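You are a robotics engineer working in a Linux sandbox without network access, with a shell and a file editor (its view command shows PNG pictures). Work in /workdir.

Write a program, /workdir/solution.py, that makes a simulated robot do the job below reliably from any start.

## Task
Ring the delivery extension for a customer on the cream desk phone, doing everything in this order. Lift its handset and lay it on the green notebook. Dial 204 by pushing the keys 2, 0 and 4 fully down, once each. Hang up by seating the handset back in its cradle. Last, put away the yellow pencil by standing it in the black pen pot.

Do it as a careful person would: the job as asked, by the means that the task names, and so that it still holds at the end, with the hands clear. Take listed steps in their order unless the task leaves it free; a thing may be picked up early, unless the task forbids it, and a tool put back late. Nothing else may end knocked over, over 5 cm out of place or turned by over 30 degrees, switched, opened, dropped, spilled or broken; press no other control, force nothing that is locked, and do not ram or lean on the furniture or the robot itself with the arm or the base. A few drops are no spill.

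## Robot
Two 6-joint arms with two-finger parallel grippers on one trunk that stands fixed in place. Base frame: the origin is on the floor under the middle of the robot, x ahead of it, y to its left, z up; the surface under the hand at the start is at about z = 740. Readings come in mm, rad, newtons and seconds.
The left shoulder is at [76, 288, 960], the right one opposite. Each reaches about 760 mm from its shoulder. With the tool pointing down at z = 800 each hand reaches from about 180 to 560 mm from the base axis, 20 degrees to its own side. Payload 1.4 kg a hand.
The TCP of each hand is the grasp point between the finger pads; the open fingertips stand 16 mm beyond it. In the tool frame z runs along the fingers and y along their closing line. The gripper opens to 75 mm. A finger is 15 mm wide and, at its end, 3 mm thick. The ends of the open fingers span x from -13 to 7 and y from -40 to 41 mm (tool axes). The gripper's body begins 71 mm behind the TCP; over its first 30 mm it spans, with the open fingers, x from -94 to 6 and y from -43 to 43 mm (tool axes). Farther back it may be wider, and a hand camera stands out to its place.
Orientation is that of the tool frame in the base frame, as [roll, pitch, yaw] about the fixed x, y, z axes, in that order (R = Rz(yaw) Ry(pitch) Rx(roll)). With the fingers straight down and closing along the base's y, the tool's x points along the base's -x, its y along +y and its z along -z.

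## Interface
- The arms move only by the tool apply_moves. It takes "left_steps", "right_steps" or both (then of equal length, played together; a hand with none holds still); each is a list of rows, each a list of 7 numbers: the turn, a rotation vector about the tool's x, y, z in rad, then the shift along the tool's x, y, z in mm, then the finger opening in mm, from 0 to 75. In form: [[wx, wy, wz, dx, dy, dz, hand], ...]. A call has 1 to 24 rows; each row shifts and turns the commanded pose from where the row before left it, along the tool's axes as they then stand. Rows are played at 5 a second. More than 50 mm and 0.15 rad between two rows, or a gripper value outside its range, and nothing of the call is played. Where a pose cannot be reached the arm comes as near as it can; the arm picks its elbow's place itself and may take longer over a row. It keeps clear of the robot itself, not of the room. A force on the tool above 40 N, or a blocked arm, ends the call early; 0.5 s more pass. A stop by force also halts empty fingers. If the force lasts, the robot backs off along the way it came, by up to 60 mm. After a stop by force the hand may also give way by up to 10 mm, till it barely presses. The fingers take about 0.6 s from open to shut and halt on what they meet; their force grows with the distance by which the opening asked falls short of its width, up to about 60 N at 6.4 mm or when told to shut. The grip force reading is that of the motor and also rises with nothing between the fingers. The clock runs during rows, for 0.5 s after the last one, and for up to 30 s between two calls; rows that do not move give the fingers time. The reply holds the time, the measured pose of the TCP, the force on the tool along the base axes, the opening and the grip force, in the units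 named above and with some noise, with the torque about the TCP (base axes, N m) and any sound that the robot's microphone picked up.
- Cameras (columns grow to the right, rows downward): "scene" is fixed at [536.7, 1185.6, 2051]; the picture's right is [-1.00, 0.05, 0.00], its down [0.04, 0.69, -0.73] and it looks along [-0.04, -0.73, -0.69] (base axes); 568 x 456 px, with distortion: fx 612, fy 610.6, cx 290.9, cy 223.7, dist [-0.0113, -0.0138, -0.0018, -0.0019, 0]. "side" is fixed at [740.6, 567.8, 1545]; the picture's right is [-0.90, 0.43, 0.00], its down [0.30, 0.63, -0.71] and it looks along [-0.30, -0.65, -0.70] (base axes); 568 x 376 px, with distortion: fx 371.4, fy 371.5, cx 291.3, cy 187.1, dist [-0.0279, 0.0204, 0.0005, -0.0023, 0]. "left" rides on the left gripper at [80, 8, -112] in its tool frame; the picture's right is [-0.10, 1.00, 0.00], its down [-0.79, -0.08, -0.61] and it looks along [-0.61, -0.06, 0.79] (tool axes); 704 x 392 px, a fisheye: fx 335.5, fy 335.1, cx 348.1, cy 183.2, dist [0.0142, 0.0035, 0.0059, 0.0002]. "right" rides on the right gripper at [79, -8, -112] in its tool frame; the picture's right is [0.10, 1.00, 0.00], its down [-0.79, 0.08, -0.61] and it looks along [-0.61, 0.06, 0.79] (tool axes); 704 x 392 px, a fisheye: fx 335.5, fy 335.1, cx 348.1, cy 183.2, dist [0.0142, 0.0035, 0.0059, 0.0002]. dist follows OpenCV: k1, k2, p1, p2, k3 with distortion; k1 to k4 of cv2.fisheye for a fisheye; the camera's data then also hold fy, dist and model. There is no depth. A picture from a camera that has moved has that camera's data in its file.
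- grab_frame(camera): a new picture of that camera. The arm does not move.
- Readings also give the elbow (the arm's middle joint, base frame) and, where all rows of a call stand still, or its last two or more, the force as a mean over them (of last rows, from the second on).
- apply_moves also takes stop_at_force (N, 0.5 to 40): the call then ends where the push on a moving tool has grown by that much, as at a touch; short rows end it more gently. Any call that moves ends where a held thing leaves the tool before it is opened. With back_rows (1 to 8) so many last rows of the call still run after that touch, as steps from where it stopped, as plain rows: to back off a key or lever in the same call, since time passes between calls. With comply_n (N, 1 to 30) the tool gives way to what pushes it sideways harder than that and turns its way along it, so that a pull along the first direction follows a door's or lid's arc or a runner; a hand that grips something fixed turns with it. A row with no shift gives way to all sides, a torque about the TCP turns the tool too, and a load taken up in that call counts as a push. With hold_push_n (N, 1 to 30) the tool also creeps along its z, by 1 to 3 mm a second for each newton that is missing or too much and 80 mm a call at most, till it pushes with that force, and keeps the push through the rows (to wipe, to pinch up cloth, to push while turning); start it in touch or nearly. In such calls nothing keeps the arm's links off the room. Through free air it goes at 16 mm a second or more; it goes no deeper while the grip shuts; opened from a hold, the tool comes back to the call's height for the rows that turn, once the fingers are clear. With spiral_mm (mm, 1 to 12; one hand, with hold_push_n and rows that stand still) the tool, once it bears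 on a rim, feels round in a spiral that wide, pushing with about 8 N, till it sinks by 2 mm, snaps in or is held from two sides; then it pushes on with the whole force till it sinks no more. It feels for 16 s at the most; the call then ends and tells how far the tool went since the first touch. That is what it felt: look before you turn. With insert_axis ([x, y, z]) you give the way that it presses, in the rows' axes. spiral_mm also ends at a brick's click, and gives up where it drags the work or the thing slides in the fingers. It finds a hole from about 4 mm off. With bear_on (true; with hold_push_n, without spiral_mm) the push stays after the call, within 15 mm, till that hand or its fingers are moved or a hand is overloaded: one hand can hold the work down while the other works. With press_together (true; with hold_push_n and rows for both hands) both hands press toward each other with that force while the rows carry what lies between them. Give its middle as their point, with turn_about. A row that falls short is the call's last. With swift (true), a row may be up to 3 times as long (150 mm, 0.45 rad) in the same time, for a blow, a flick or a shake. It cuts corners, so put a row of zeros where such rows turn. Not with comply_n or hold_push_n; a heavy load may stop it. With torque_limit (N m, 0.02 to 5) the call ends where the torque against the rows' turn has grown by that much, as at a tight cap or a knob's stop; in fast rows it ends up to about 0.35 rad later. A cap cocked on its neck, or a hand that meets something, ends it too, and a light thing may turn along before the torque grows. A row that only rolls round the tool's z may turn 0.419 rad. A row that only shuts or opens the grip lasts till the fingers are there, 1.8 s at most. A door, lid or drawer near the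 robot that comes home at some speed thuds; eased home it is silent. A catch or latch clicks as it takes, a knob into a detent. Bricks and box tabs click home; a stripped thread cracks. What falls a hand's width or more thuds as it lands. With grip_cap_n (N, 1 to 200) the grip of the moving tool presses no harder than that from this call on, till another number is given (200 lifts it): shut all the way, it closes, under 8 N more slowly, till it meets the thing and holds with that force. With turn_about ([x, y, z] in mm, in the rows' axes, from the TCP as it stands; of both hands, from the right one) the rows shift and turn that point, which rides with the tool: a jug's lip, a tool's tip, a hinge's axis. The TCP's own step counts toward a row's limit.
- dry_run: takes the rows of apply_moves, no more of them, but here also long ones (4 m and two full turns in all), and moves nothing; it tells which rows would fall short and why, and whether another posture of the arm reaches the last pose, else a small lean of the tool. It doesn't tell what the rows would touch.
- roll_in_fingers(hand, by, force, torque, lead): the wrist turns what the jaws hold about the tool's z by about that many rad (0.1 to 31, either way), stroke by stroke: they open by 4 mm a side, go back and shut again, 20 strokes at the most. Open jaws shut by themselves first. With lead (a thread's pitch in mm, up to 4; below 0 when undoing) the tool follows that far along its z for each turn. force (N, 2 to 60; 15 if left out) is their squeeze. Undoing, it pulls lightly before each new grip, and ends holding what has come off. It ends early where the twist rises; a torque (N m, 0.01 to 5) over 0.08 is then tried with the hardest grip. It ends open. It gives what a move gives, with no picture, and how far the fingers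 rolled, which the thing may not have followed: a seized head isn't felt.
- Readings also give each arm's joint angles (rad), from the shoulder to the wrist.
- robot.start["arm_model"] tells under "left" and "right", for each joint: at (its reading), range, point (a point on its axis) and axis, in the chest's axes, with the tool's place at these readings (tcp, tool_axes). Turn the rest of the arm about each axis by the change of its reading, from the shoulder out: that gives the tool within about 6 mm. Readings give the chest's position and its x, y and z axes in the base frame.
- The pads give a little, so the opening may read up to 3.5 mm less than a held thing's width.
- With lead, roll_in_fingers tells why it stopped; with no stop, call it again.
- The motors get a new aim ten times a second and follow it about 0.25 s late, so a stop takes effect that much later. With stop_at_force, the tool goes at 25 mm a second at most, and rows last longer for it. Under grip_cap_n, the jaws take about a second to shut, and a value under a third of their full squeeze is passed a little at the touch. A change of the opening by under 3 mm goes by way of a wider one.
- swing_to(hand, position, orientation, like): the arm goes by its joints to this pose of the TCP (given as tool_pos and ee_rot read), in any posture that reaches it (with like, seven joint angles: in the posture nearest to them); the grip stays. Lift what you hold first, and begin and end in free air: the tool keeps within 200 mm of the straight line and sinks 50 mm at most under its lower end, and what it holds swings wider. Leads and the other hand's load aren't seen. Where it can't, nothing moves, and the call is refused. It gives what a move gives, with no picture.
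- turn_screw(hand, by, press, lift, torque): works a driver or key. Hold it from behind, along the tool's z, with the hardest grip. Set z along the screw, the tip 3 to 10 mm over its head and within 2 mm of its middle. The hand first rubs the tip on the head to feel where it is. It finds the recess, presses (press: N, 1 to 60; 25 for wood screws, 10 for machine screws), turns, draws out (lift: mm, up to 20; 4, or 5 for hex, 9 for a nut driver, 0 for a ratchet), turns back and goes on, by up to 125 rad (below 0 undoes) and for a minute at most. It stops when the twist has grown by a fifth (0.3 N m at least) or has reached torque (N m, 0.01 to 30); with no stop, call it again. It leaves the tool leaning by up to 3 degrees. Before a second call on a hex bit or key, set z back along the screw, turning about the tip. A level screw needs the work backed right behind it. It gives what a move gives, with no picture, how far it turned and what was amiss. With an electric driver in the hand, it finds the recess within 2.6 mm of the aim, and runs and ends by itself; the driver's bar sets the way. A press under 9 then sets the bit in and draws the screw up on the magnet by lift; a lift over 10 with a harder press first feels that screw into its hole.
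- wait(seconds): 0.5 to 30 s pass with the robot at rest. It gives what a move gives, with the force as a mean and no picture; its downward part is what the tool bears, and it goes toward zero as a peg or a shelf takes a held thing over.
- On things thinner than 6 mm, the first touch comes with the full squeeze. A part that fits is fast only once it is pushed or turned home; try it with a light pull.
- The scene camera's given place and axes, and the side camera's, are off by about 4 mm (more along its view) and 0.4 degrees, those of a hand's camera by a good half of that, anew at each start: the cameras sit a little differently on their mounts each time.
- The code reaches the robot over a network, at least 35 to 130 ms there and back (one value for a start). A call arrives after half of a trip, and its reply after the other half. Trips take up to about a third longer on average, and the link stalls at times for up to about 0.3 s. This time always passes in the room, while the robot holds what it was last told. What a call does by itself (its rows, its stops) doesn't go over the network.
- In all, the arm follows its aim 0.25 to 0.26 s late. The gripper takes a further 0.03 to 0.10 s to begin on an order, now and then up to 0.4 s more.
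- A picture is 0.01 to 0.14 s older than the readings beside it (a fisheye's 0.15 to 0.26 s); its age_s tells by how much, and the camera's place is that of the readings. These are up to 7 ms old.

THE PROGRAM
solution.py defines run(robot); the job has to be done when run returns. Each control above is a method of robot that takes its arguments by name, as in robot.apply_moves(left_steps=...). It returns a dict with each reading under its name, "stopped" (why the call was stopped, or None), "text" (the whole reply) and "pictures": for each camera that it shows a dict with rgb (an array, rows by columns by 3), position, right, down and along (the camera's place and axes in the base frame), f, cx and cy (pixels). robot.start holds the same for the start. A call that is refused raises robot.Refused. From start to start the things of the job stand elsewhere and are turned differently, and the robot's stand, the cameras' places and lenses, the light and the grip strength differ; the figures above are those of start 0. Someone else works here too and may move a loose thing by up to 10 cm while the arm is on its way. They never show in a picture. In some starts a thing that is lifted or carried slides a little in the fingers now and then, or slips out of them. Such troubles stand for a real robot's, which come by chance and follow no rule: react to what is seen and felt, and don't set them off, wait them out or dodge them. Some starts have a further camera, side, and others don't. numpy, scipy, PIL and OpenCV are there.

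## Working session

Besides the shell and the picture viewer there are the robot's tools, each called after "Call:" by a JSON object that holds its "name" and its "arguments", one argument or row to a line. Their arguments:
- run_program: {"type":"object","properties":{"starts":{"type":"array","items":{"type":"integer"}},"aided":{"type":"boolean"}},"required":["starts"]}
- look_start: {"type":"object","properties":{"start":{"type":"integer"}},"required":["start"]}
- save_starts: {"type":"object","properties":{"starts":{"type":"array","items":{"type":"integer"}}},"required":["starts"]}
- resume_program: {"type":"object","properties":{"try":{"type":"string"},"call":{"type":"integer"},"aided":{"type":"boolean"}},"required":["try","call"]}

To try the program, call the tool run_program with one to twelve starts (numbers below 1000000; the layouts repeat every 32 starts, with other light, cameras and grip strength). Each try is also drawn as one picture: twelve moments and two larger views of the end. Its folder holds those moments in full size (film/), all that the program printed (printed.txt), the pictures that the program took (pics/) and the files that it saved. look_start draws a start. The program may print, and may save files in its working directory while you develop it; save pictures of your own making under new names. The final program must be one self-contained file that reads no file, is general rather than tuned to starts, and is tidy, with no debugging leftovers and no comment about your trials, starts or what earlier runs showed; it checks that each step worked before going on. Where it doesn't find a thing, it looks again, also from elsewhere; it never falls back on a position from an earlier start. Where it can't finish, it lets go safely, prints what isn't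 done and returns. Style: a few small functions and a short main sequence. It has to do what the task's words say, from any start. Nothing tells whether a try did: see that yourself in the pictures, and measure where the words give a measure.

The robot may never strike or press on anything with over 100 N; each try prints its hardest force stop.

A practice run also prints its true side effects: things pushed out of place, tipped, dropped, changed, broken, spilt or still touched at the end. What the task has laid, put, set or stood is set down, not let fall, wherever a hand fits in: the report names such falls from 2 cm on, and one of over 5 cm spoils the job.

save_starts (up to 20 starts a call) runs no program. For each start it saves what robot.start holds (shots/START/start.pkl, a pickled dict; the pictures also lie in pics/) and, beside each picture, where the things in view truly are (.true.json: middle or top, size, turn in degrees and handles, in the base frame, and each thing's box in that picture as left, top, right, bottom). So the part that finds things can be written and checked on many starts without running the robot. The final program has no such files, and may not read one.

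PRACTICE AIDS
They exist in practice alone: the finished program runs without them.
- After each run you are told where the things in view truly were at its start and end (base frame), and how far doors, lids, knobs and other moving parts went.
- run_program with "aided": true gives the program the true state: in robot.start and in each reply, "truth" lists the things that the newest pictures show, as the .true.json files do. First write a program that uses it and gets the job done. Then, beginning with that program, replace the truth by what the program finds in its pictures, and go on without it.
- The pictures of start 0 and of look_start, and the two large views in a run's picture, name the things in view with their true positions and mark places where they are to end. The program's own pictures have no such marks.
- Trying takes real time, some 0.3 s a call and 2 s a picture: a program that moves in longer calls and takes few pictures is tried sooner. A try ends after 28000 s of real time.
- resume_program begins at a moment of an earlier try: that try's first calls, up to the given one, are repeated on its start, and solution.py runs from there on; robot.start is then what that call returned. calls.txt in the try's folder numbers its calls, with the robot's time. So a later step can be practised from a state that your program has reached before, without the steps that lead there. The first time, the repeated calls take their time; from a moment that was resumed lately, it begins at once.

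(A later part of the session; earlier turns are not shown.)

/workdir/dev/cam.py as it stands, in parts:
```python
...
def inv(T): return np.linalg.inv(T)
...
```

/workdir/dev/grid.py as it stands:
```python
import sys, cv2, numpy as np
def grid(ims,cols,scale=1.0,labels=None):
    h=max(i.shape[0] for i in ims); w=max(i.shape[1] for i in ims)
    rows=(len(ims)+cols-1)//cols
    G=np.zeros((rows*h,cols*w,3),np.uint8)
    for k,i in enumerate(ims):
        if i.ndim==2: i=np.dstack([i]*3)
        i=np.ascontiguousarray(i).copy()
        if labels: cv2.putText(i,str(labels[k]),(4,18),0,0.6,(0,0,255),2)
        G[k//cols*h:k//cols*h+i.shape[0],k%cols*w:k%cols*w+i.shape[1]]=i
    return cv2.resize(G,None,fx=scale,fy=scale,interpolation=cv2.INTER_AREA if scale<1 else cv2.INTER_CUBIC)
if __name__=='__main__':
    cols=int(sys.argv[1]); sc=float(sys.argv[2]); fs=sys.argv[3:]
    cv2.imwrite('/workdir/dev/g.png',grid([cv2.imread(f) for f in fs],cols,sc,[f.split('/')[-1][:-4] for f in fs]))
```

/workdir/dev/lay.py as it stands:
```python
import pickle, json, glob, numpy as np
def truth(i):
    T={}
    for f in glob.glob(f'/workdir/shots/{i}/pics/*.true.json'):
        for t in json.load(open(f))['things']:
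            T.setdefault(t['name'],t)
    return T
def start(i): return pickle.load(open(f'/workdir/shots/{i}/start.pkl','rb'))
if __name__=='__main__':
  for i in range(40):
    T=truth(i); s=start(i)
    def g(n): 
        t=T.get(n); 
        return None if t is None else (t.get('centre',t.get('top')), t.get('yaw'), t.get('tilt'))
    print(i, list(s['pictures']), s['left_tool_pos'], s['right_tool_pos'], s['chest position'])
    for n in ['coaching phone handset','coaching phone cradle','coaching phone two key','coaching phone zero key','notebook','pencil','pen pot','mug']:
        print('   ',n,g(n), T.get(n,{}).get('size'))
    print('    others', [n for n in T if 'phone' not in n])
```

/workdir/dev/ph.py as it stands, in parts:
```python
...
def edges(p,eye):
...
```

View /workdir/dev/g.png

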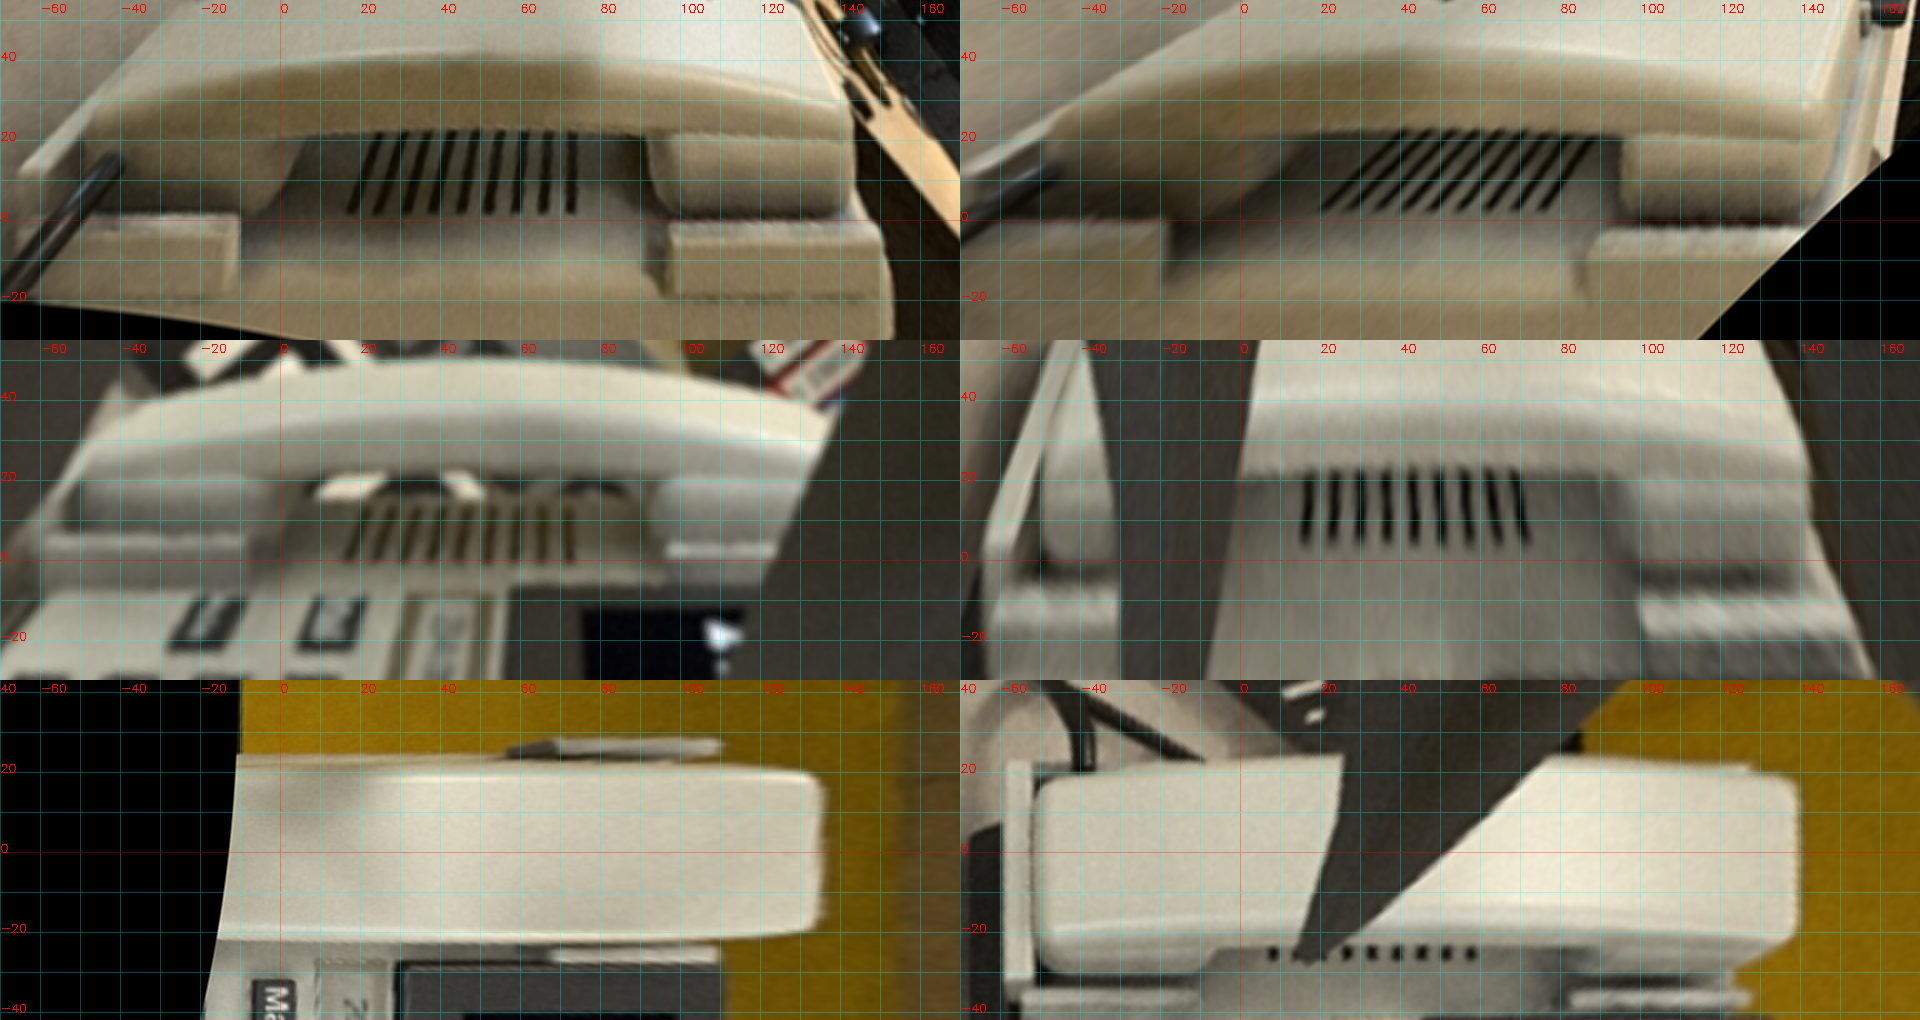

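```bash
cd /workdir; ls -l --time-style=full-iso runs/004_start0/{solution.py,printed.txt,film.png,calls.txt,log.pkl} runs/004_start0/pics/{000_left,121_right}.png; mkdir -p src
cat > src/a_geom.py <<'E'
# ---------------------------------------------------------------- geometry

def rotation(vector):
    return Rotation.from_rotvec(vector).as_matrix()


def rotvec(R):
    return Rotation.from_matrix(R).as_rotvec()


def frame(R=np.eye(3), p=(0, 0, 0)):
    T = np.eye(4)
    T[:3, :3], T[:3, 3] = R, p
    return T


def shift(*p):
    return frame(p=np.ravel(p))


def turn(axis, degrees):
    return frame(rotation(np.radians(degrees) * np.eye(3)["xyz".index(axis)]))


def twist(x):
    return frame(rotation(x[:3]), x[3:6])


def apply(T, points):
    return np.asarray(points) @ T[:3, :3].T + T[:3, 3]


def unit(v):
    return v / (norm(v, axis=-1, keepdims=True) + 1e-12)


def gap(A, B):
    """Distance (mm) and angle (degrees) between two poses."""
    return norm(A[:3, 3] - B[:3, 3]), np.degrees(norm(rotvec(A[:3, :3].T @ B[:3, :3])))


def between(A, B, t):
    return frame(A[:3, :3] @ rotation(t * rotvec(A[:3, :3].T @ B[:3, :3])), (1 - t) * A[:3, 3] + t * B[:3, 3])


def heading(v):
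    return np.degrees(np.arctan2(v[1], v[0]))


def hand_pose(position, yaw, pitch, roll=0):
    """Fingers point along yaw, pitch degrees below level; with no roll the camera hangs underneath."""
    return shift(position) @ turn("z", yaw) @ turn("y", 90 + pitch) @ turn("z", roll)


E
cat > src/b_view.py <<'E'
# ---------------------------------------------------------------- pictures

def camera_pose(picture):
    axes = np.column_stack([picture["right"], picture["down"], picture["along"]])
    return frame(Rotation.from_matrix(axes).as_matrix(), picture["position"])


class View:
    """A picture and the place of its camera. What `hidden` masks counts as unseen."""

    def __init__(self, picture, pose=None):
        self.picture = picture
        self.pose = camera_pose(picture) if pose is None else pose
        self.rgb = picture["rgb"].astype(np.float32)
        self.light = np.sqrt(self.rgb.mean(axis=2))
        self.hidden = np.zeros(self.light.shape, np.uint8)

    def project(self, points, T=np.eye(4)):
        """Pixels of points that are given in the frame T."""
        p, d = self.picture, self.picture["dist"]
        x, y, z = np.moveaxis(apply(inv(self.pose) @ T, points), -1, 0)
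        if p["model"] == "fisheye":
            r = np.hypot(x, y) + 1e-9
            t = np.arctan2(r, z)
            k = t * (1 + t**2 * (d[0] + t**2 * (d[1] + t**2 * (d[2] + t**2 * d[3])))) / r
            a, b = k * x, k * y
        else:
            x, y = np.clip([x, y] / np.maximum(z, 1), -1.2, 1.2)
            s = x * x + y * y
            k = 1 + s * (d[0] + s * (d[1] + s * d[4]))
            a = k * x + 2 * d[2] * x * y + d[3] * (s + 2 * x * x)
            b = k * y + 2 * d[3] * x * y + d[2] * (s + 2 * y * y)
        return np.stack([p["f"] * a + p["cx"], p["fy"] * b + p["cy"]], axis=-1)

    def read(self, image, pixels):
        """Values of an image at pixels; NaN where they are hidden or outside."""
        image = np.where(self.hidden, np.nan, image)
        return ndimage.map_coordinates(image, [pixels[..., 1], pixels[..., 0]], order=1, cval=np.nan)

    def hide(self, points, T, margin=5):
        hull = cv2.convexHull(np.int32(self.project(points, T).clip(-3000, 3000)))
        cv2.fillConvexPoly(self.hidden, hull, 1)
        cv2.polylines(self.hidden, [hull], True, 1, 2 * margin)


def find_edges(view, image, T, points, normals, tangents, reach):
    """Seeks a rise of the image along each normal, up to `reach` mm from its point.

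    Returns which points have one, its pixel and the direction across it."""
    steps = np.arange(-24, 25) * reach / 14
    profiles = view.read(image, view.project(points[:, None] + normals[:, None] * steps[:, None], T))
    slopes = ndimage.gaussian_filter1d(profiles, 4, axis=1, order=1, truncate=2.4)[:, 10:-10]
    seen = np.isfinite(slopes).all(axis=1)
    slopes = np.nan_to_num(slopes)
    best = slopes[:, 1:-1].argmax(axis=1) + 1
    a, b, c = (slopes[np.arange(len(points)), best + i] for i in (-1, 0, 1))
    found = seen & (b >= np.maximum(a, c)) & (b > 0.2 * np.percentile(b[seen], 75) if seen.any() else False)
    offsets = (best - 14 + np.clip(0.5 * (a - c) / (a - 2 * b + c - 1e-9), -1, 1)) * reach / 14
    edge = points + normals * offsets[:, None]
    pixels = view.project(edge, T)
    return seen, found, pixels, unit(view.project(edge + tangents, T) - pixels)[:, ::-1] * [1, -1]


def fit_edges(view, image, T, outline, reaches, spread, within=0.8):
    """Moves the pose T until the model's outline lies on the picture's edges.

    `outline` gives points, normals and tangents as seen from an eye in the model's frame; `spread`
    tells how far T may be off (degrees about, then mm along its axes). Returns the pose, the number
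    of points that agree with it, and the number in view."""
    scale = np.r_[np.radians(spread[:3]), spread[3:]]
    x = np.zeros(6)
    for reach in reaches:
        pose = T @ twist(x * scale)
        points, normals, tangents = outline(apply(inv(pose), view.pose[:3, 3]))
        seen, found, pixels, across = find_edges(view, image, pose, points, normals, tangents, reach)
        if found.sum() < 8:
            return T, 0, seen.sum()

        def misses(x):
            return np.sum((view.project(points[found], T @ twist(x * scale)) - pixels[found]) * across[found], axis=1)

        soft = max(0.4, reach / 4)
        x = least_squares(lambda x: np.r_[np.arcsinh(misses(x) / soft), x], x, loss="cauchy", f_scale=2, max_nfev=30).x
    return T @ twist(x * scale), np.sum(abs(misses(x)) < within), seen.sum()


E
cat > src/c_arm.py <<'E'
# ---------------------------------------------------------------- arms

JOINTS = [0, 1, 3, 4, 5, 6]
TIP = np.array([1.0, 0.0, 16.0])
FINGER = [(x, y, z) for z, xs, thick in [(16, (-5, 7), 3), (-15, (-25, 7), 8), (-45, (-55, 7), 18), (-71, (-94, 7), 24)]
          for x in xs for y in (0, thick)]
BODY = [(x, y, z) for x in (-94, 7) for y in (-45, 45) for z in (-62, -101)]


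class Unfinished(Exception):
    """A step that could not be done."""


class Arm:
    """One arm. Its poses are true ones: the readings, corrected by what its camera has seen."""

    def __init__(self, robot, side, readings):
        self.robot, self.side, self.readings = robot, side, readings
        model, chest = robot.start["arm_model"][side], np.array(robot.start["chest position"])
        self.zero, self.limits, self.axes = (np.array(model[k])[JOINTS] for k in ("at", "range", "axis"))
        self.pivots = np.array(model["point"])[JOINTS] + chest
        self.tool = frame(Rotation.from_matrix(np.transpose(model["tool_axes"])).as_matrix(), model["tcp"] + chest)
        self.mount = inv(self.read_pose()) @ camera_pose(robot.start["pictures"][side])
        self.offsets, self.base, self.sightings = np.zeros(6), np.zeros(3), []
        self.opening = 75.0

    def reading(self, name):
        return np.array(self.readings[f"{self.side}_{name}"])

    def read_pose(self):
        return frame(Rotation.from_euler("xyz", self.reading("ee_rot")).as_matrix(), self.reading("tool_pos"))

    def joints(self):
        return self.reading("joint angles")[JOINTS]

    def chain(self, q):
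        """The tool's pose, and each joint's pivot and axis, at the joint angles q."""
        T, pivots, axes = np.eye(4), [], []
        for pivot, axis, R in zip(self.pivots, self.axes, rotation(self.axes * (q - self.zero)[:, None])):
            pivots.append(apply(T, pivot))
            axes.append(T[:3, :3] @ axis)
            T = T @ frame(R, pivot - R @ pivot)
        return T @ self.tool, np.array(pivots), np.array(axes)

    def true_pose(self, q):
        return shift(self.base) @ self.chain(q + self.offsets)[0]

    def pose(self):
        q = self.joints()
        return self.true_pose(q) @ inv(self.chain(q)[0]) @ self.read_pose()

    def solve(self, goal, q=None):
        """The joint readings that come nearest to a true pose, and by how much they miss it."""
        q = self.joints() if q is None else q
        low, high = self.limits.T + [[0.02, 0.02, 0.3, 0.02, 0.1, 0.02]] * np.array([[1], [-1]])
        for _ in range(40):
            T, pivots, axes = self.chain(q + self.offsets)
            miss = np.r_[goal[:3, 3] - self.base - T[:3, 3], 200 * rotvec(goal[:3, :3] @ T[:3, :3].T)]
            if norm(miss) < 0.02:
                break
            jacobian = np.vstack([np.cross(axes, T[:3, 3] - pivots).T, 200 * axes.T])
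            pull = jacobian.T @ miss
            jacobian[:, (q <= low) & (pull < 0) | (q >= high) & (pull > 0)] = 0
            step = np.linalg.solve(jacobian.T @ jacobian + 50 * np.eye(6), jacobian.T @ miss)
            q = np.clip(q + step * min(1, 0.4 / (abs(step).max() + 1e-9)), low, high)
            if abs(step).max() < 1e-5:
                break
        return q, norm(miss)

    def play(self, rows, **options):
        rows = [[*map(float, row), float(self.opening)] for row in rows]
        reply = self.robot.apply_moves(**{f"{self.side}_steps": rows}, **options)
        self.readings.update(reply)
        return reply["stopped"]

    def rows_to(self, goal, step):
        """Rows that lead along a straight line to a true pose."""
        start, q = self.pose(), self.joints()
        distance, angle = gap(start, goal)
        count = int(max(distance / step, angle / step * 6)) + 1
        q = self.solve(start, q)[0]
        rows, last = [], self.chain(q)[0]
        for i in range(count):
            q = self.solve(between(start, goal, (i + 1) / count), q)[0]
            pose = self.chain(q)[0]
            distance, angle = gap(last, pose)
            parts = int(max(distance / 48, angle / 8.3)) + 1
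            for j in range(parts):
                d = inv(between(last, pose, j / parts)) @ between(last, pose, (j + 1) / parts)
                rows.append(np.r_[rotvec(d[:3, :3]), d[:3, 3]])
            last = pose
        return rows

    def move(self, goal, step=35, **options):
        """Goes straight to a true pose, `step` mm a row. Returns why it was stopped, if it was."""
        rows = self.rows_to(goal, step)
        for i in range(0, len(rows), 24):
            stopped = self.play(rows[i:i + 24], **options)
            if stopped:
                return stopped
        return None

    def settle(self, goal, within=1.0, step=35):
        """Moves to a pose and makes up for sag and friction."""
        for _ in range(5):
            stopped = self.move(goal, step)
            distance, angle = gap(self.pose(), goal)
            if stopped or max(distance, 2 * angle) < within:
                break
        return stopped

    def grip(self, opening, **options):
        self.opening = opening
        self.play(np.zeros((3, 6)), **options)
        return float(self.reading("opening"))

    def look(self):
        """A picture from the hand at rest, with the gripper masked out."""
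        self.readings.update(self.robot.wait(seconds=0.5))
        tool = self.pose()
        view = View(self.robot.grab_frame(camera=self.side)["pictures"][self.side], tool @ self.mount)
        half = self.reading("opening") / 2
        for side in (1, -1):
            for i in range(0, len(FINGER) - 4, 4):
                view.hide((np.array(FINGER[i:i + 8]) + [0, half, 0]) * [1, side, 1], tool)
        view.hidden[int(view.project(np.array([7.0, 0, -58]), tool)[1]):] = 1
        return view

    def calibrate(self, true_pose):
        """Takes in where the tool truly is now, and fits the joints' offsets to all such sightings."""
        q = self.joints()
        self.sightings.append((q, true_pose @ inv(self.read_pose()) @ self.chain(q)[0]))
        upright = self.solve(hand_pose(self.pivots[0] + [340, 0, -35], 0, 90), self.zero)[0]
        spread = np.r_[np.radians([1, 1, 1, 5, 2, 2]), 30, 30, 30]

        def misses(x):
            self.offsets, self.base = np.split(x * spread, [6])
            out = [x, (self.true_pose(upright) - self.chain(upright)[0])[:3, 3] / 6]
            for q, seen in self.sightings[-12:]:
                T = self.true_pose(q)
                out += [np.degrees(rotvec(seen[:3, :3] @ T[:3, :3].T)) / [0.6, 0.6, 1.5], (seen - T)[:3, 3] / [7, 7, 3]]
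            return np.concatenate(out)

        misses(least_squares(misses, np.r_[self.offsets, self.base] / spread, loss="soft_l1", f_scale=2).x)


E
cat > src/d_phone.py <<'E'
# ---------------------------------------------------------------- the phone
# Its frame sits on top of the 5 key: x to the right, y up the face, z out of it.

SLOPE = 50
KEYS = {name: (21.0 * (i % 3 - 1), 18.5 * (1 - i // 3)) for i, name in enumerate("123456789*0#")}
DARK_PATCHES = ([(x, y, 7.7, 5.8, 0, 1.4) for x, y in KEYS.values()]
                + [(x, y, 10.9, 6.2, 0, 1.4) for x, y in [(-52.2, 18.5), (-52.2, -9.5), (55.1, 18.5), (55.1, -9.5), (55.1, -37)]]
                + [(1.9, 106.9, 55.4, 32.3, 2.1, 0)])  # keys and display: middle, half size, top, height
BEZEL = 57.2


def phone_pose(x, y, yaw):
    return shift(x, y, DESK + 70) @ turn("z", yaw - 90) @ turn("x", SLOPE)


def face_outline(eye):
    points, normals = [(x, BEZEL, -2.2) for x in np.linspace(-60, 65, 16)], [(0, -1, 0)] * 16
    for x, y, a, b, top, height in DARK_PATCHES:
        for nx, ny in [(1, 0), (-1, 0), (0, 1), (0, -1)]:
            z = top - height * (nx * (eye[0] - x) + ny * (eye[1] - y) > 0)
            for t in np.linspace(-0.6, 0.6, 3) if height else np.linspace(-0.92, 0.92, 14):
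                points.append((x + a * (nx + t * abs(ny)), y + b * (ny + t * abs(nx)), z))
                normals.append((nx, ny, 0))
    return np.array(points), np.array(normals), np.cross(normals, [0, 0, 1])


def face_brightness(x, y):
    shade = np.where(y > BEZEL, 0.3, 1.0)
    for cx, cy, a, b, _, height in DARK_PATCHES:
        shade -= (0.7 if height else 0.3) * np.clip((a - abs(x - cx)) / 3 + 0.5, 0, 1) * np.clip((b - abs(y - cy)) / 3 + 0.5, 0, 1)
    return shade


def fine_pattern(image):
    """An image less most of its local mean, and zero where it is unseen."""
    seen = np.isfinite(image)
    mean = ndimage.gaussian_filter(np.nan_to_num(image), 4) / (ndimage.gaussian_filter(1.0 * seen, 4) + 1e-6)
    return np.float32(np.nan_to_num(image - mean))


def match_face(view, guess, span=50):
    """The pose near `guess` at which the picture looks most like the phone's face."""
    x, y = np.meshgrid(np.arange(-66.0 - span, 68 + span, 2), np.arange(-48.0 - span, 150 + span, 2))
    inner = (slice(span // 2, -span // 2),) * 2
    pattern = fine_pattern(face_brightness(x[inner], y[inner]))
    image, trials = cv2.GaussianBlur(view.light, (0, 0), 1.2), []
    for roll, depth in product((-5, 0, 5), range(-40, 41, 10)):
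        T = guess @ turn("z", roll) @ shift(0, 0, depth)
        flat = fine_pattern(view.read(image, view.project(np.dstack([x, y, 0 * x]), T)))
        _, score, _, (i, j) = cv2.minMaxLoc(cv2.matchTemplate(flat, pattern, cv2.TM_CCOEFF_NORMED))
        trials.append((score, T @ shift(2 * i - span, 2 * j - span, 0)))
    return max(trials, key=lambda trial: trial[0])[1]


def track_phone(view, guess):
    """The phone's pose in a close view, or None."""
    for wide in (False, True):
        T = match_face(view, guess) if wide else guess
        T, agree, seen = fit_edges(view, view.light, T, face_outline, (4, 4, 3, 2, 1.5), (8, 8, 8, 20, 20, 20))
        DEBUG('track', wide, agree, seen)
        if agree >= max(60, 0.75 * seen):
            return T
    return None


E
cat > src/0_head.py <<'E'
"""Ring extension 204 on the desk phone, hang up, and put the pencil in its pot.

Lengths are in mm and angles in degrees; a pose is a 4 x 4 matrix in the base frame.
"""
from itertools import product

import cv2
import numpy as np
from numpy.linalg import inv, norm
from scipy import ndimage
from scipy.optimize import least_squares
from scipy.spatial.transform import Rotation

DESK = 740.0


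E
cat > src/dbg.py <<'E'
import pickle
np.set_printoptions(precision=1, suppress=True, linewidth=170)
LOG=[]
def DEBUG(*a): print(*a)
class Spy:
    def __init__(s,r): s.r=r; s.start=r.start; s.Refused=r.Refused
    def __getattr__(s,n):
        def f(**k):
            out=getattr(s.r,n)(**k)
            LOG.append((n,k,out))
            extra=[x for x in out['text'].split('\n') if not x.startswith(('time','left_','right_','chest','taken')) and 'joints allow' not in x]
            if extra or out['stopped']: print('  !',out.get('time'),out['stopped'],extra)
            return out
        return f
def thing(r,n): 
    t=[x for x in r['truth'] if x['name']==n]
    return t[0] if t else None
def save(): pickle.dump(LOG,open('log.pkl','wb'))
E
cat > dev/ex3.py <<'E'
def run(robot):
  robot=Spy(robot)
  try:
    rd=dict(robot.start); L,R=Arm(robot,'left',rd),Arm(robot,'right',rd)
    h=thing(rd,'coaching phone handset'); yaw=h['yaw']+90
    c=apply(shift(h['centre'])@turn('z',yaw),[-17.6,-103,0]); PH=phone_pose(c[0],c[1],yaw)
    nb=np.array(thing(rd,'notebook')['centre'])
    def see(A,P,cal=True):
        v=A.look(); T=track_phone(v,P)
        if T is None: print('lost'); return P
        M=inv(A.pose())@T
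        if cal: A.calibrate(PH@inv(M))
        T=A.pose()@M; print(A.side,'cal',np.degrees(A.offsets),A.base,'phone res',(T-PH)[:3,3],gap(T,PH)[1]); return T
    def rel(A,P): 
        E=inv(P)@A.pose(); return apply(E,TIP)
    R.move(shift(0,0,120)@R.pose())
    down=turn('z',-90)@turn('x',180)
    P=PH
    L.settle(PH@shift(-50,60,130)@down@turn('y',-5),3); P=see(L,P)
    G=shift(-103,46,24)@down@turn('y',-15)
    for back in [70,40]:
        L.settle(P@G@shift(0,0,-back)); P=see(L,P)
    for back in [20,0]:
        L.settle(P@G@shift(0,0,-back)); print('tip',rel(L,P))
    see(L,P,False)
    print('grip',L.grip(0),rd['left_grip_force'],rd['left_wrist_force'],rel(L,P)); see(L,P,False)
    hold=inv(L.pose())@P@shift(-103,46.5,-3.4)
    for up in [10,30,70]:
        L.move(P@shift(0,3,up)@G,10); print('lift',rel(L,P),rd['left_wrist_force']); L.settle(P@shift(0,3,up)@G,2,10)
        see(L,P,False); print(thing(rd,'coaching phone handset'))
    robot.grab_frame(camera='side')
    N=shift(nb[0],nb[1],753)@turn('z',yaw-90)
    L.settle(shift(0,0,60)@N@inv(hold),2,25); L.look(); robot.grab_frame(camera='side')
    L.settle(shift(0,0,15)@N@inv(hold),2,25)
    for i in range(10):
        L.play([np.r_[0,0,0,L.pose()[:3,:3].T@[0,0,-3]],np.zeros(6),np.zeros(6)])
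        print('down',(L.pose()@hold)[:3,3],rd['left_mean force'],rd['left_torque'])
    L.look(); L.grip(75); L.look()
    for back in [50,100]:
        L.settle(N@inv(hold)@shift(0,0,-back),3); L.look(); print(thing(rd,'coaching phone handset'))
    L.settle(hand_pose([300,330,1000],0,75),5)
    R.grip(0); P=PH; K=turn('x',180)
    K=down@turn('z',90)
    R.settle(PH@shift(0,10,110)@K,3); P=see(R,P)
    for key,mode in [('2',0),('0',1),('4',2)]:
        def at(h): return P@shift(*KEYS[key],h)@K@shift(-TIP)
        for hh in [35,12]:
            R.settle(at(hh)); P=see(R,P)
        R.settle(at(6)); print('key',key,rel(R,P),rd['right_wrist_force'])
        if mode==0:
            for i in range(11):
                R.play([[0,0,0,0,0,2],np.zeros(6),np.zeros(6)]); print(' push',rel(R,P),P[:3,:3].T@rd['right_mean force'])
        elif mode==1:
            R.play([[0,0,0,0,0,2]]*14,stop_at_force=8); print(' push',rel(R,P),P[:3,:3].T@rd['right_wrist_force'])
        else:
            R.play([np.zeros(6)]*8,hold_push_n=5); print(' push',rel(R,P),P[:3,:3].T@rd['right_wrist_force'])
        see(R,P,False); print([ (t['name'],t['now']) for t in rd['truth'] if 'now' in t])
        R.move(at(30),10); print('back',rel(R,P))
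    R.settle(PH@shift(-50,40,110)@K,3); P=see(R,P)
  finally: save()
E
cat src/{0_head,a_geom,b_view,c_arm,d_phone,dbg}.py dev/ex3.py > solution.py; python3 - <<'E'
exec(open('/workdir/solution.py').read())
print(hand_pose([0,0,0],0,90)); print(phone_pose(0,0,0)); print(phone_pose(0,0,0)@turn('z',-90)@turn('x',180)@turn('y',-15), hand_pose([0,0,0],0,25))
E
```

```text
-rw-r--r-- 1 agent agent     2280 1970-01-01 00:00:00.000000000 +0000 runs/004_start0/calls.txt
-rw-r--r-- 1 agent agent  1240326 1970-01-01 00:00:00.000000000 +0000 runs/004_start0/film.png
-rw-r--r-- 1 agent agent 22801028 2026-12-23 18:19:13.781708789 +0000 runs/004_start0/log.pkl
-rw-r--r-- 1 agent agent   424307 1970-01-01 00:00:00.000000000 +0000 runs/004_start0/pics/000_left.png
-rw-r--r-- 1 agent agent   341513 1970-01-01 00:00:00.000000000 +0000 runs/004_start0/pics/121_right.png
-rw-r--r-- 1 agent agent     5519 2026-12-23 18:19:11.602497007 +0000 runs/004_start0/printed.txt
-rw-r--r-- 1 agent agent     5334 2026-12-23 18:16:42.649644308 +0000 runs/004_start0/solution.py
[[-1.  0.  0.  0.]
 [ 0.  1.  0.  0.]
 [-0.  0. -1.  0.]
 [ 0.  0.  0.  1.]]
[[  0.    0.6  -0.8   0. ]
 [ -1.    0.   -0.    0. ]
 [  0.    0.8   0.6 810. ]
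 [  0.    0.    0.    1. ]]
[[ -0.4  -0.    0.9   0. ]
 [ -0.    1.    0.    0. ]
 [ -0.9  -0.   -0.4 810. ]
 [  0.    0.    0.    1. ]] [[-0.4  0.   0.9  0. ]
 [ 0.   1.   0.   0. ]
 [-0.9  0.  -0.4  0. ]
 [ 0.   0.   0.   1. ]]
```

Call:
{"name": "run_program", "arguments": {
  "starts": [0],
  "aided": true
}}

```text
start 0: the program ran to its end; ended at 149 s after 166 calls; force stops 0; side effects: none; picture: runs/005_start0/film.png
truly, at the start (base frame, mm): coaching phone handset middle [681.0, 89.0, 856.0], turned -90.0 degrees; notebook middle [371.0, 176.0, 746.0], turned 111.0 degrees; coaching phone two key middle [676.0, -14.0, 823.0], slid to 0.0 (shut 0.0, open 2.0); coaching phone zero key middle [641.0, -14.0, 780.0], slid to 0.0 (shut 0.0, open 2.0); coaching phone four key middle [665.0, 7.0, 809.0], slid to 0.0 (shut 0.0, open 2.0); coaching phone cradle top [696.0, 89.0, 844.0], turned -90.0 degrees; pencil middle [350.0, -91.0, 743.0], turned -180.0 degrees; pen pot middle [400.0, -248.0, 787.0], turned 180.0 degrees; ballpoint middle [412.0, -270.0, 805.0], turned -90.0 degrees; ballpoint middle [412.0, -226.0, 805.0], turned -90.0 degrees; sponge middle [560.0, -310.0, 756.0]; mug middle [590.0, -170.0, 787.0], turned 20.0 degrees; ticket card middle [570.0, -480.0, 740.0], turned -87.0 degrees; ink pad middle [714.0, -320.0, 748.0], turned -90.0 degrees; coaching phone speaker key middle [641.0, -69.0, 780.0], slid to 0.0 (shut 0.0, open 2.0); coaching phone mute key middle [658.0, -69.0, 801.0], slid to 0.0 (shut 0.0, open 2.0)
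truly, at the end (base frame, mm): coaching phone handset middle [373.0, 178.0, 772.0], turned -90.0 degrees; notebook middle [371.0, 176.0, 746.0], turned 111.0 degrees; coaching phone two key middle [677.0, -14.0, 823.0], slid to 0.0 (shut 0.0, open 2.0); coaching phone zero key middle [642.0, -14.0, 780.0], slid to 0.0 (shut 0.0, open 2.0); coaching phone four key middle [665.0, 7.0, 809.0], slid to 0.0 (shut 0.0, open 2.0); coaching phone cradle top [697.0, 89.0, 844.0], turned -90.0 degrees; pencil middle [350.0, -91.0, 743.0], turned -180.0 degrees; pen pot middle [400.0, -248.0, 787.0], turned 180.0 degrees; coaching phone mail key middle [677.0, 38.0, 823.0], slid to 0.0 (shut 0.0, open 2.0); coaching phone one key middle [677.0, 7.0, 823.0], slid to 0.0 (shut 0.0, open 2.0); coaching phone redial key middle [659.0, 38.0, 801.0], slid to 0.0 (shut 0.0, open 2.0); coaching phone seven key middle [654.0, 7.0, 795.0], slid to 0.0 (shut 0.0, open 2.0); coaching phone five key middle [665.0, -14.0, 809.0], slid to 0.0 (shut 0.0, open 2.0); coaching phone eight key middle [654.0, -14.0, 795.0], slid to 0.0 (shut 0.0, open 2.0); coaching phone three key middle [677.0, -35.0, 823.0], slid to 0.0 (shut 0.0, open 2.0); coaching phone star key middle [642.0, 7.0, 780.0], slid to 0.0 (shut 0.0, open 2.0)
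truly, parts that move: coaching phone two key slides from 0 (shut) to 2 (open) mm: 0 at the start, 0 to 1.5 on the way, 0 at the end; coaching phone zero key slides from 0 (shut) to 2 (open) mm: 0 at the start, 0 to 0 on the way, 0 at the end; coaching phone four key slides from 0 (shut) to 2 (open) mm: 0 at the start, 0 to 1.5 on the way, 0 at the end; coaching phone speaker key slides from 0 (shut) to 2 (open) mm: 0 at the start, 0 to 0 on the way, 0 at the end; coaching phone mute key slides from 0 (shut) to 2 (open) mm: 0 at the start, 0 to 0 on the way, 0 at the end; coaching phone hold key slides from 0 (shut) to 2 (open) mm: 0 at the start, 0 to 0 on the way, 0 at the end; coaching phone mail key slides from 0 (shut) to 2 (open) mm: 0 at the start, 0 to 0 on the way, 0 at the end; coaching phone one key slides from 0 (shut) to 2 (open) mm: 0 at the start, 0 to 0 on the way, 0 at the end
 phone five key', 0.0), ('coaching phone one key', 0.0), ('coaching phone six key', 0.0), ('coaching phone eight key', 0.0), ('coaching phone seven key', 0.0), ('coaching phone nine key', 0.0), ('coaching phone mail key', 0.0), ('coaching phone redial key', 0.0)]
back [4.1 3.5 9. ]
track False 229 238
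right cal [-0.2  0.2  0.2  5.1  0.1 -1.5] [22.4 -2.1 -1.9] phone res [-0.4  3.9  1. ] 0.20612550247773814
track False 219 226
right cal [-0.2  0.2  0.2  5.1  0.1 -1.5] [22.3 -2.2 -1.8] phone res [0.3 0.8 0. ] 0.14255173164579338
key 0 [ -1.1 -36.3   5.3] [1.4, 2.0, 0.2]
  ! 122.6 stopped in row 3 (right hand): the force on the tool changed by as much as was asked; the commanded pose now lies on the row's line, as far along as the tool got ["stopped in row 3 (right hand): the force on the tool changed by as much as was asked; the commanded pose now lies on the row's line, as far along as the tool got"]
 push [  0.1 -40.1   3.5] [-1.4  0.6 -1.5]
track False 220 226
right cal [-0.2  0.2  0.2  5.1  0.1 -1.5] [22.3 -2.2 -1.8] phone res [0.6 1.1 0.4] 0.14629874667056553
[('coaching phone two key', 0.0), ('coaching phone zero key', 0.0), ('coaching phone four key', 0.0), ('coaching phone star key', 0.0), ('coaching phone eight key', 0.0), ('coaching phone seven key', 0.0), ('coaching phone nine key', 0.0), ('coaching phone five key', 0.0), ('coaching phone six key', 0.0), ('coaching phone speaker key', 0.0), ('coaching phone redial key', 0.0)]
back [  2.  -41.8  25.7]
track False 206 211
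right cal [-0.2  0.2  0.3  5.1  0.1 -1.5] [22.2 -2.3 -1.8] phone res [-0.5  2.7  0.2] 0.145199323460771
track False 177 185
right cal [-0.2  0.3  0.3  5.   0.1 -1.5] [22.1 -2.4 -1.7] phone res [0.5 1.  0.1] 0.10976477669205567
key 4 [-20.9   0.3   5.1] [-2.6, -0.4, 0.8]
  ! 140.7 None ['heard: click']
 push [-23.1   4.5  -3.9] [ 4.8 -5.  12.3]
track False 147 156
right cal [-0.2  0.3  0.3  5.   0.1 -1.5] [22.1 -2.4 -1.7] phone res [ 1.5 -0.6 -1. ] 0.08712911333343792
[('coaching phone two key', 0.0), ('coaching phone zero key', 0.0), ('coaching phone four key', 1.5), ('coaching phone one key', 0.0), ('coaching phone seven key', 0.0), ('coaching phone five key', 0.0), ('coaching phone redial key', 0.0), ('coaching phone mail key', 0.0), ('coaching phone eight key', 0.0), ('coaching phone star key', 0.0), ('coaching phone nine key', 0.0)]
back [-15.7 -11.4  14.2]
track False 253 255
right cal [-0.2  0.2  0.3  5.   0.2 -1.5] [22.1 -2.5 -1.8] phone res [0.3 1.5 0.2] 0.31271523085293224
```

```bash
cd /workdir/runs/005_start0; grep -v "^track False" printed.txt | cut -c1-170 | sed -e 's/cal \[.*phone res/res/' | head -62; cd pics; fs=$(ls *.png | grep -v ^000); echo $fs; python3 /workdir/dev/grid.py 4 0.7 $(echo $fs | cut -d' ' -f3-24 | tr ' ' '\n' | awk 'NR<=15 || NR==18' )
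```

```text
track True 78 238
lost
track True 175 178
left res [ 4.7 -0.6  0.1] 0.2694829778645123
left res [ 3.1 -0.2 -0.1] 0.04933213041866687
tip [-103.3   43.3   27.9]
tip [-103.2   49.6    7.7]
left res [3.5 0.1 0.1] 0.1705772080603738
grip 41.5 60.1 [-0.6, -0.8, 0.3] [-103.8   48.5    7.3]
left res [3.1 0.2 0.2] 0.03926502503324184
lift [-103.9   48.6   10.9] [11.3, -5.0, -2.2]
left res [ 2.1 -3.2  1. ] 0.40962631726346094
{'name': 'coaching phone handset', 'centre': [673.0, 91.0, 862.0], 'size': [48.0, 196.0, 39.0], 'yaw': -90.0, 'tilt': 49, 'foot_top_z': [775.0, 949.0]}
lift [-103.6   46.6   35.8] [8.5, -2.6, -3.4]
left res [ 2.4 -3.1  1.2] 0.5710439996164977
{'name': 'coaching phone handset', 'centre': [660.0, 91.0, 877.0], 'size': [48.0, 196.0, 39.0], 'yaw': -90.0, 'tilt': 50, 'foot_top_z': [790.0, 965.0]}
lift [-103.1   55.1   80.7] [9.8, -3.5, -3.3]
left res [ 2.9 -3.7  0.2] 0.514681649820242
{'name': 'coaching phone handset', 'centre': [629.0, 91.0, 906.0], 'size': [48.0, 196.0, 39.0], 'yaw': -90.0, 'tilt': 50, 'foot_top_z': [818.0, 994.0]}
down [371.3 176.  765.7] [0.26, -0.26, 0.85] [-0.05, 0.06, -0.02]
down [370.7 176.  762.9] [-0.19, -0.05, 0.59] [-0.05, 0.06, -0.01]
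down [370.2 176.3 759.4] [0.31, -0.02, 0.87] [-0.03, 0.06, -0.04]
down [369.7 176.1 756.4] [0.33, 0.01, 0.84] [-0.03, 0.08, -0.04]
down [370.  176.1 753.4] [0.02, -0.01, 0.29] [-0.04, 0.06, 0.0]
down [369.5 176.3 750.3] [-0.66, 0.18, 0.76] [0.01, 0.09, 0.01]
down [370.  175.8 748.3] [1.14, -0.38, 1.83] [-0.02, 0.24, -0.01]
down [370.  175.9 748.2] [0.65, -0.43, 3.01] [0.01, 0.32, 0.0]
down [369.9 175.7 746.9] [1.36, 0.07, 4.95] [-0.02, 0.11, -0.02]
down [370.1 175.9 746.8] [0.28, -0.02, 7.77] [-0.13, 0.09, -0.01]
{'name': 'coaching phone handset', 'centre': [373.0, 178.0, 772.0], 'size': [48.0, 196.0, 39.0], 'yaw': -90.0, 'tilt': 0, 'foot_top_z': [753.0, 792.0]}
{'name': 'coaching phone handset', 'centre': [373.0, 178.0, 772.0], 'size': [48.0, 196.0, 39.0], 'yaw': -90.0, 'tilt': 0, 'foot_top_z': [753.0, 792.0]}
track True 239 246
right res [-0.3  2.8 -0.2] 0.39283192098519476
right res [0.  1.9 0.2] 0.33238705650471057
right res [0.7 1.  0.2] 0.292867451101892
key 2 [-0.1 18.5  6.2] [-2.1, -0.9, 0.3]
 push [ 0.3 16.3  4.5] [ 3.3 -3.1  5.7]
 push [-0.2 16.3  2.2] [ 4.3 -3.9  7.2]
 push [-0.3 15.5  0.5] [ 3.5 -3.4  6.8]
 push [-0.6 16.  -1.2] [ 4.2 -4.5  7.8]
  ! 99.6 None ['heard: click']
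 push [-0.6 16.  -2.3] [ 2.8 -3.5  6.7]
 push [-0.6 15.8 -2.5] [ 3.7 -3.6  8.2]
 push [-0.6 15.6 -2.8] [ 5.8 -4.8 12.3]
 push [-0.6 15.6 -3. ] [ 5.8 -4.  12.5]
 push [-0.6 15.6 -3.4] [ 6.8 -4.9 14.9]
 push [-0.6 15.4 -3.5] [ 6.5 -4.3 15.3]
 push [-0.9 16.3 -4.3] [ 6.8 -4.7 16.6]
right res [ 2.1  0.7 -1.4] 0.3181931445269524
[('coaching phone two key', 1.5), ('coaching phone zero key', 0.0), ('coaching phone four key', 0.0), ('coaching phone five key', 0.0), ('coaching phone one key', 0.0), (
back [4.1 3.5 9. ]
right res [-0.4  3.9  1. ] 0.20612550247773814
right res [0.3 0.8 0. ] 0.14255173164579338
key 0 [ -1.1 -36.3   5.3] [1.4, 2.0, 0.2]
  ! 122.6 stopped in row 3 (right hand): the force on the tool changed by as much as was asked; the commanded pose now lies on the row's line, as far along as the tool go
 push [  0.1 -40.1   3.5] [-1.4  0.6 -1.5]
right res [0.6 1.1 0.4] 0.14629874667056553
[('coaching phone two key', 0.0), ('coaching phone zero key', 0.0), ('coaching phone four key', 0.0), ('coaching phone star key', 0.0), ('coaching phone eight key', 0.0),
back [  2.  -41.8  25.7]
right res [-0.5  2.7  0.2] 0.145199323460771
right res [0.5 1.  0.1] 0.10976477669205567
key 4 [-20.9   0.3   5.1] [-2.6, -0.4, 0.8]
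006_left.png 010_left.png 018_left.png 026_left.png 030_left.png 039_left.png 045_left.png 052_left.png 053_side.png 061_left.png 062_side.png 079_left.png 082_left.png 087_left.png 090_left.png 098_right.png 106_right.png 114_right.png 135_right.png 140_right.png 148_right.png 157_right.png 166_right.png 173_right.png 182_right.png 191_right.png
```

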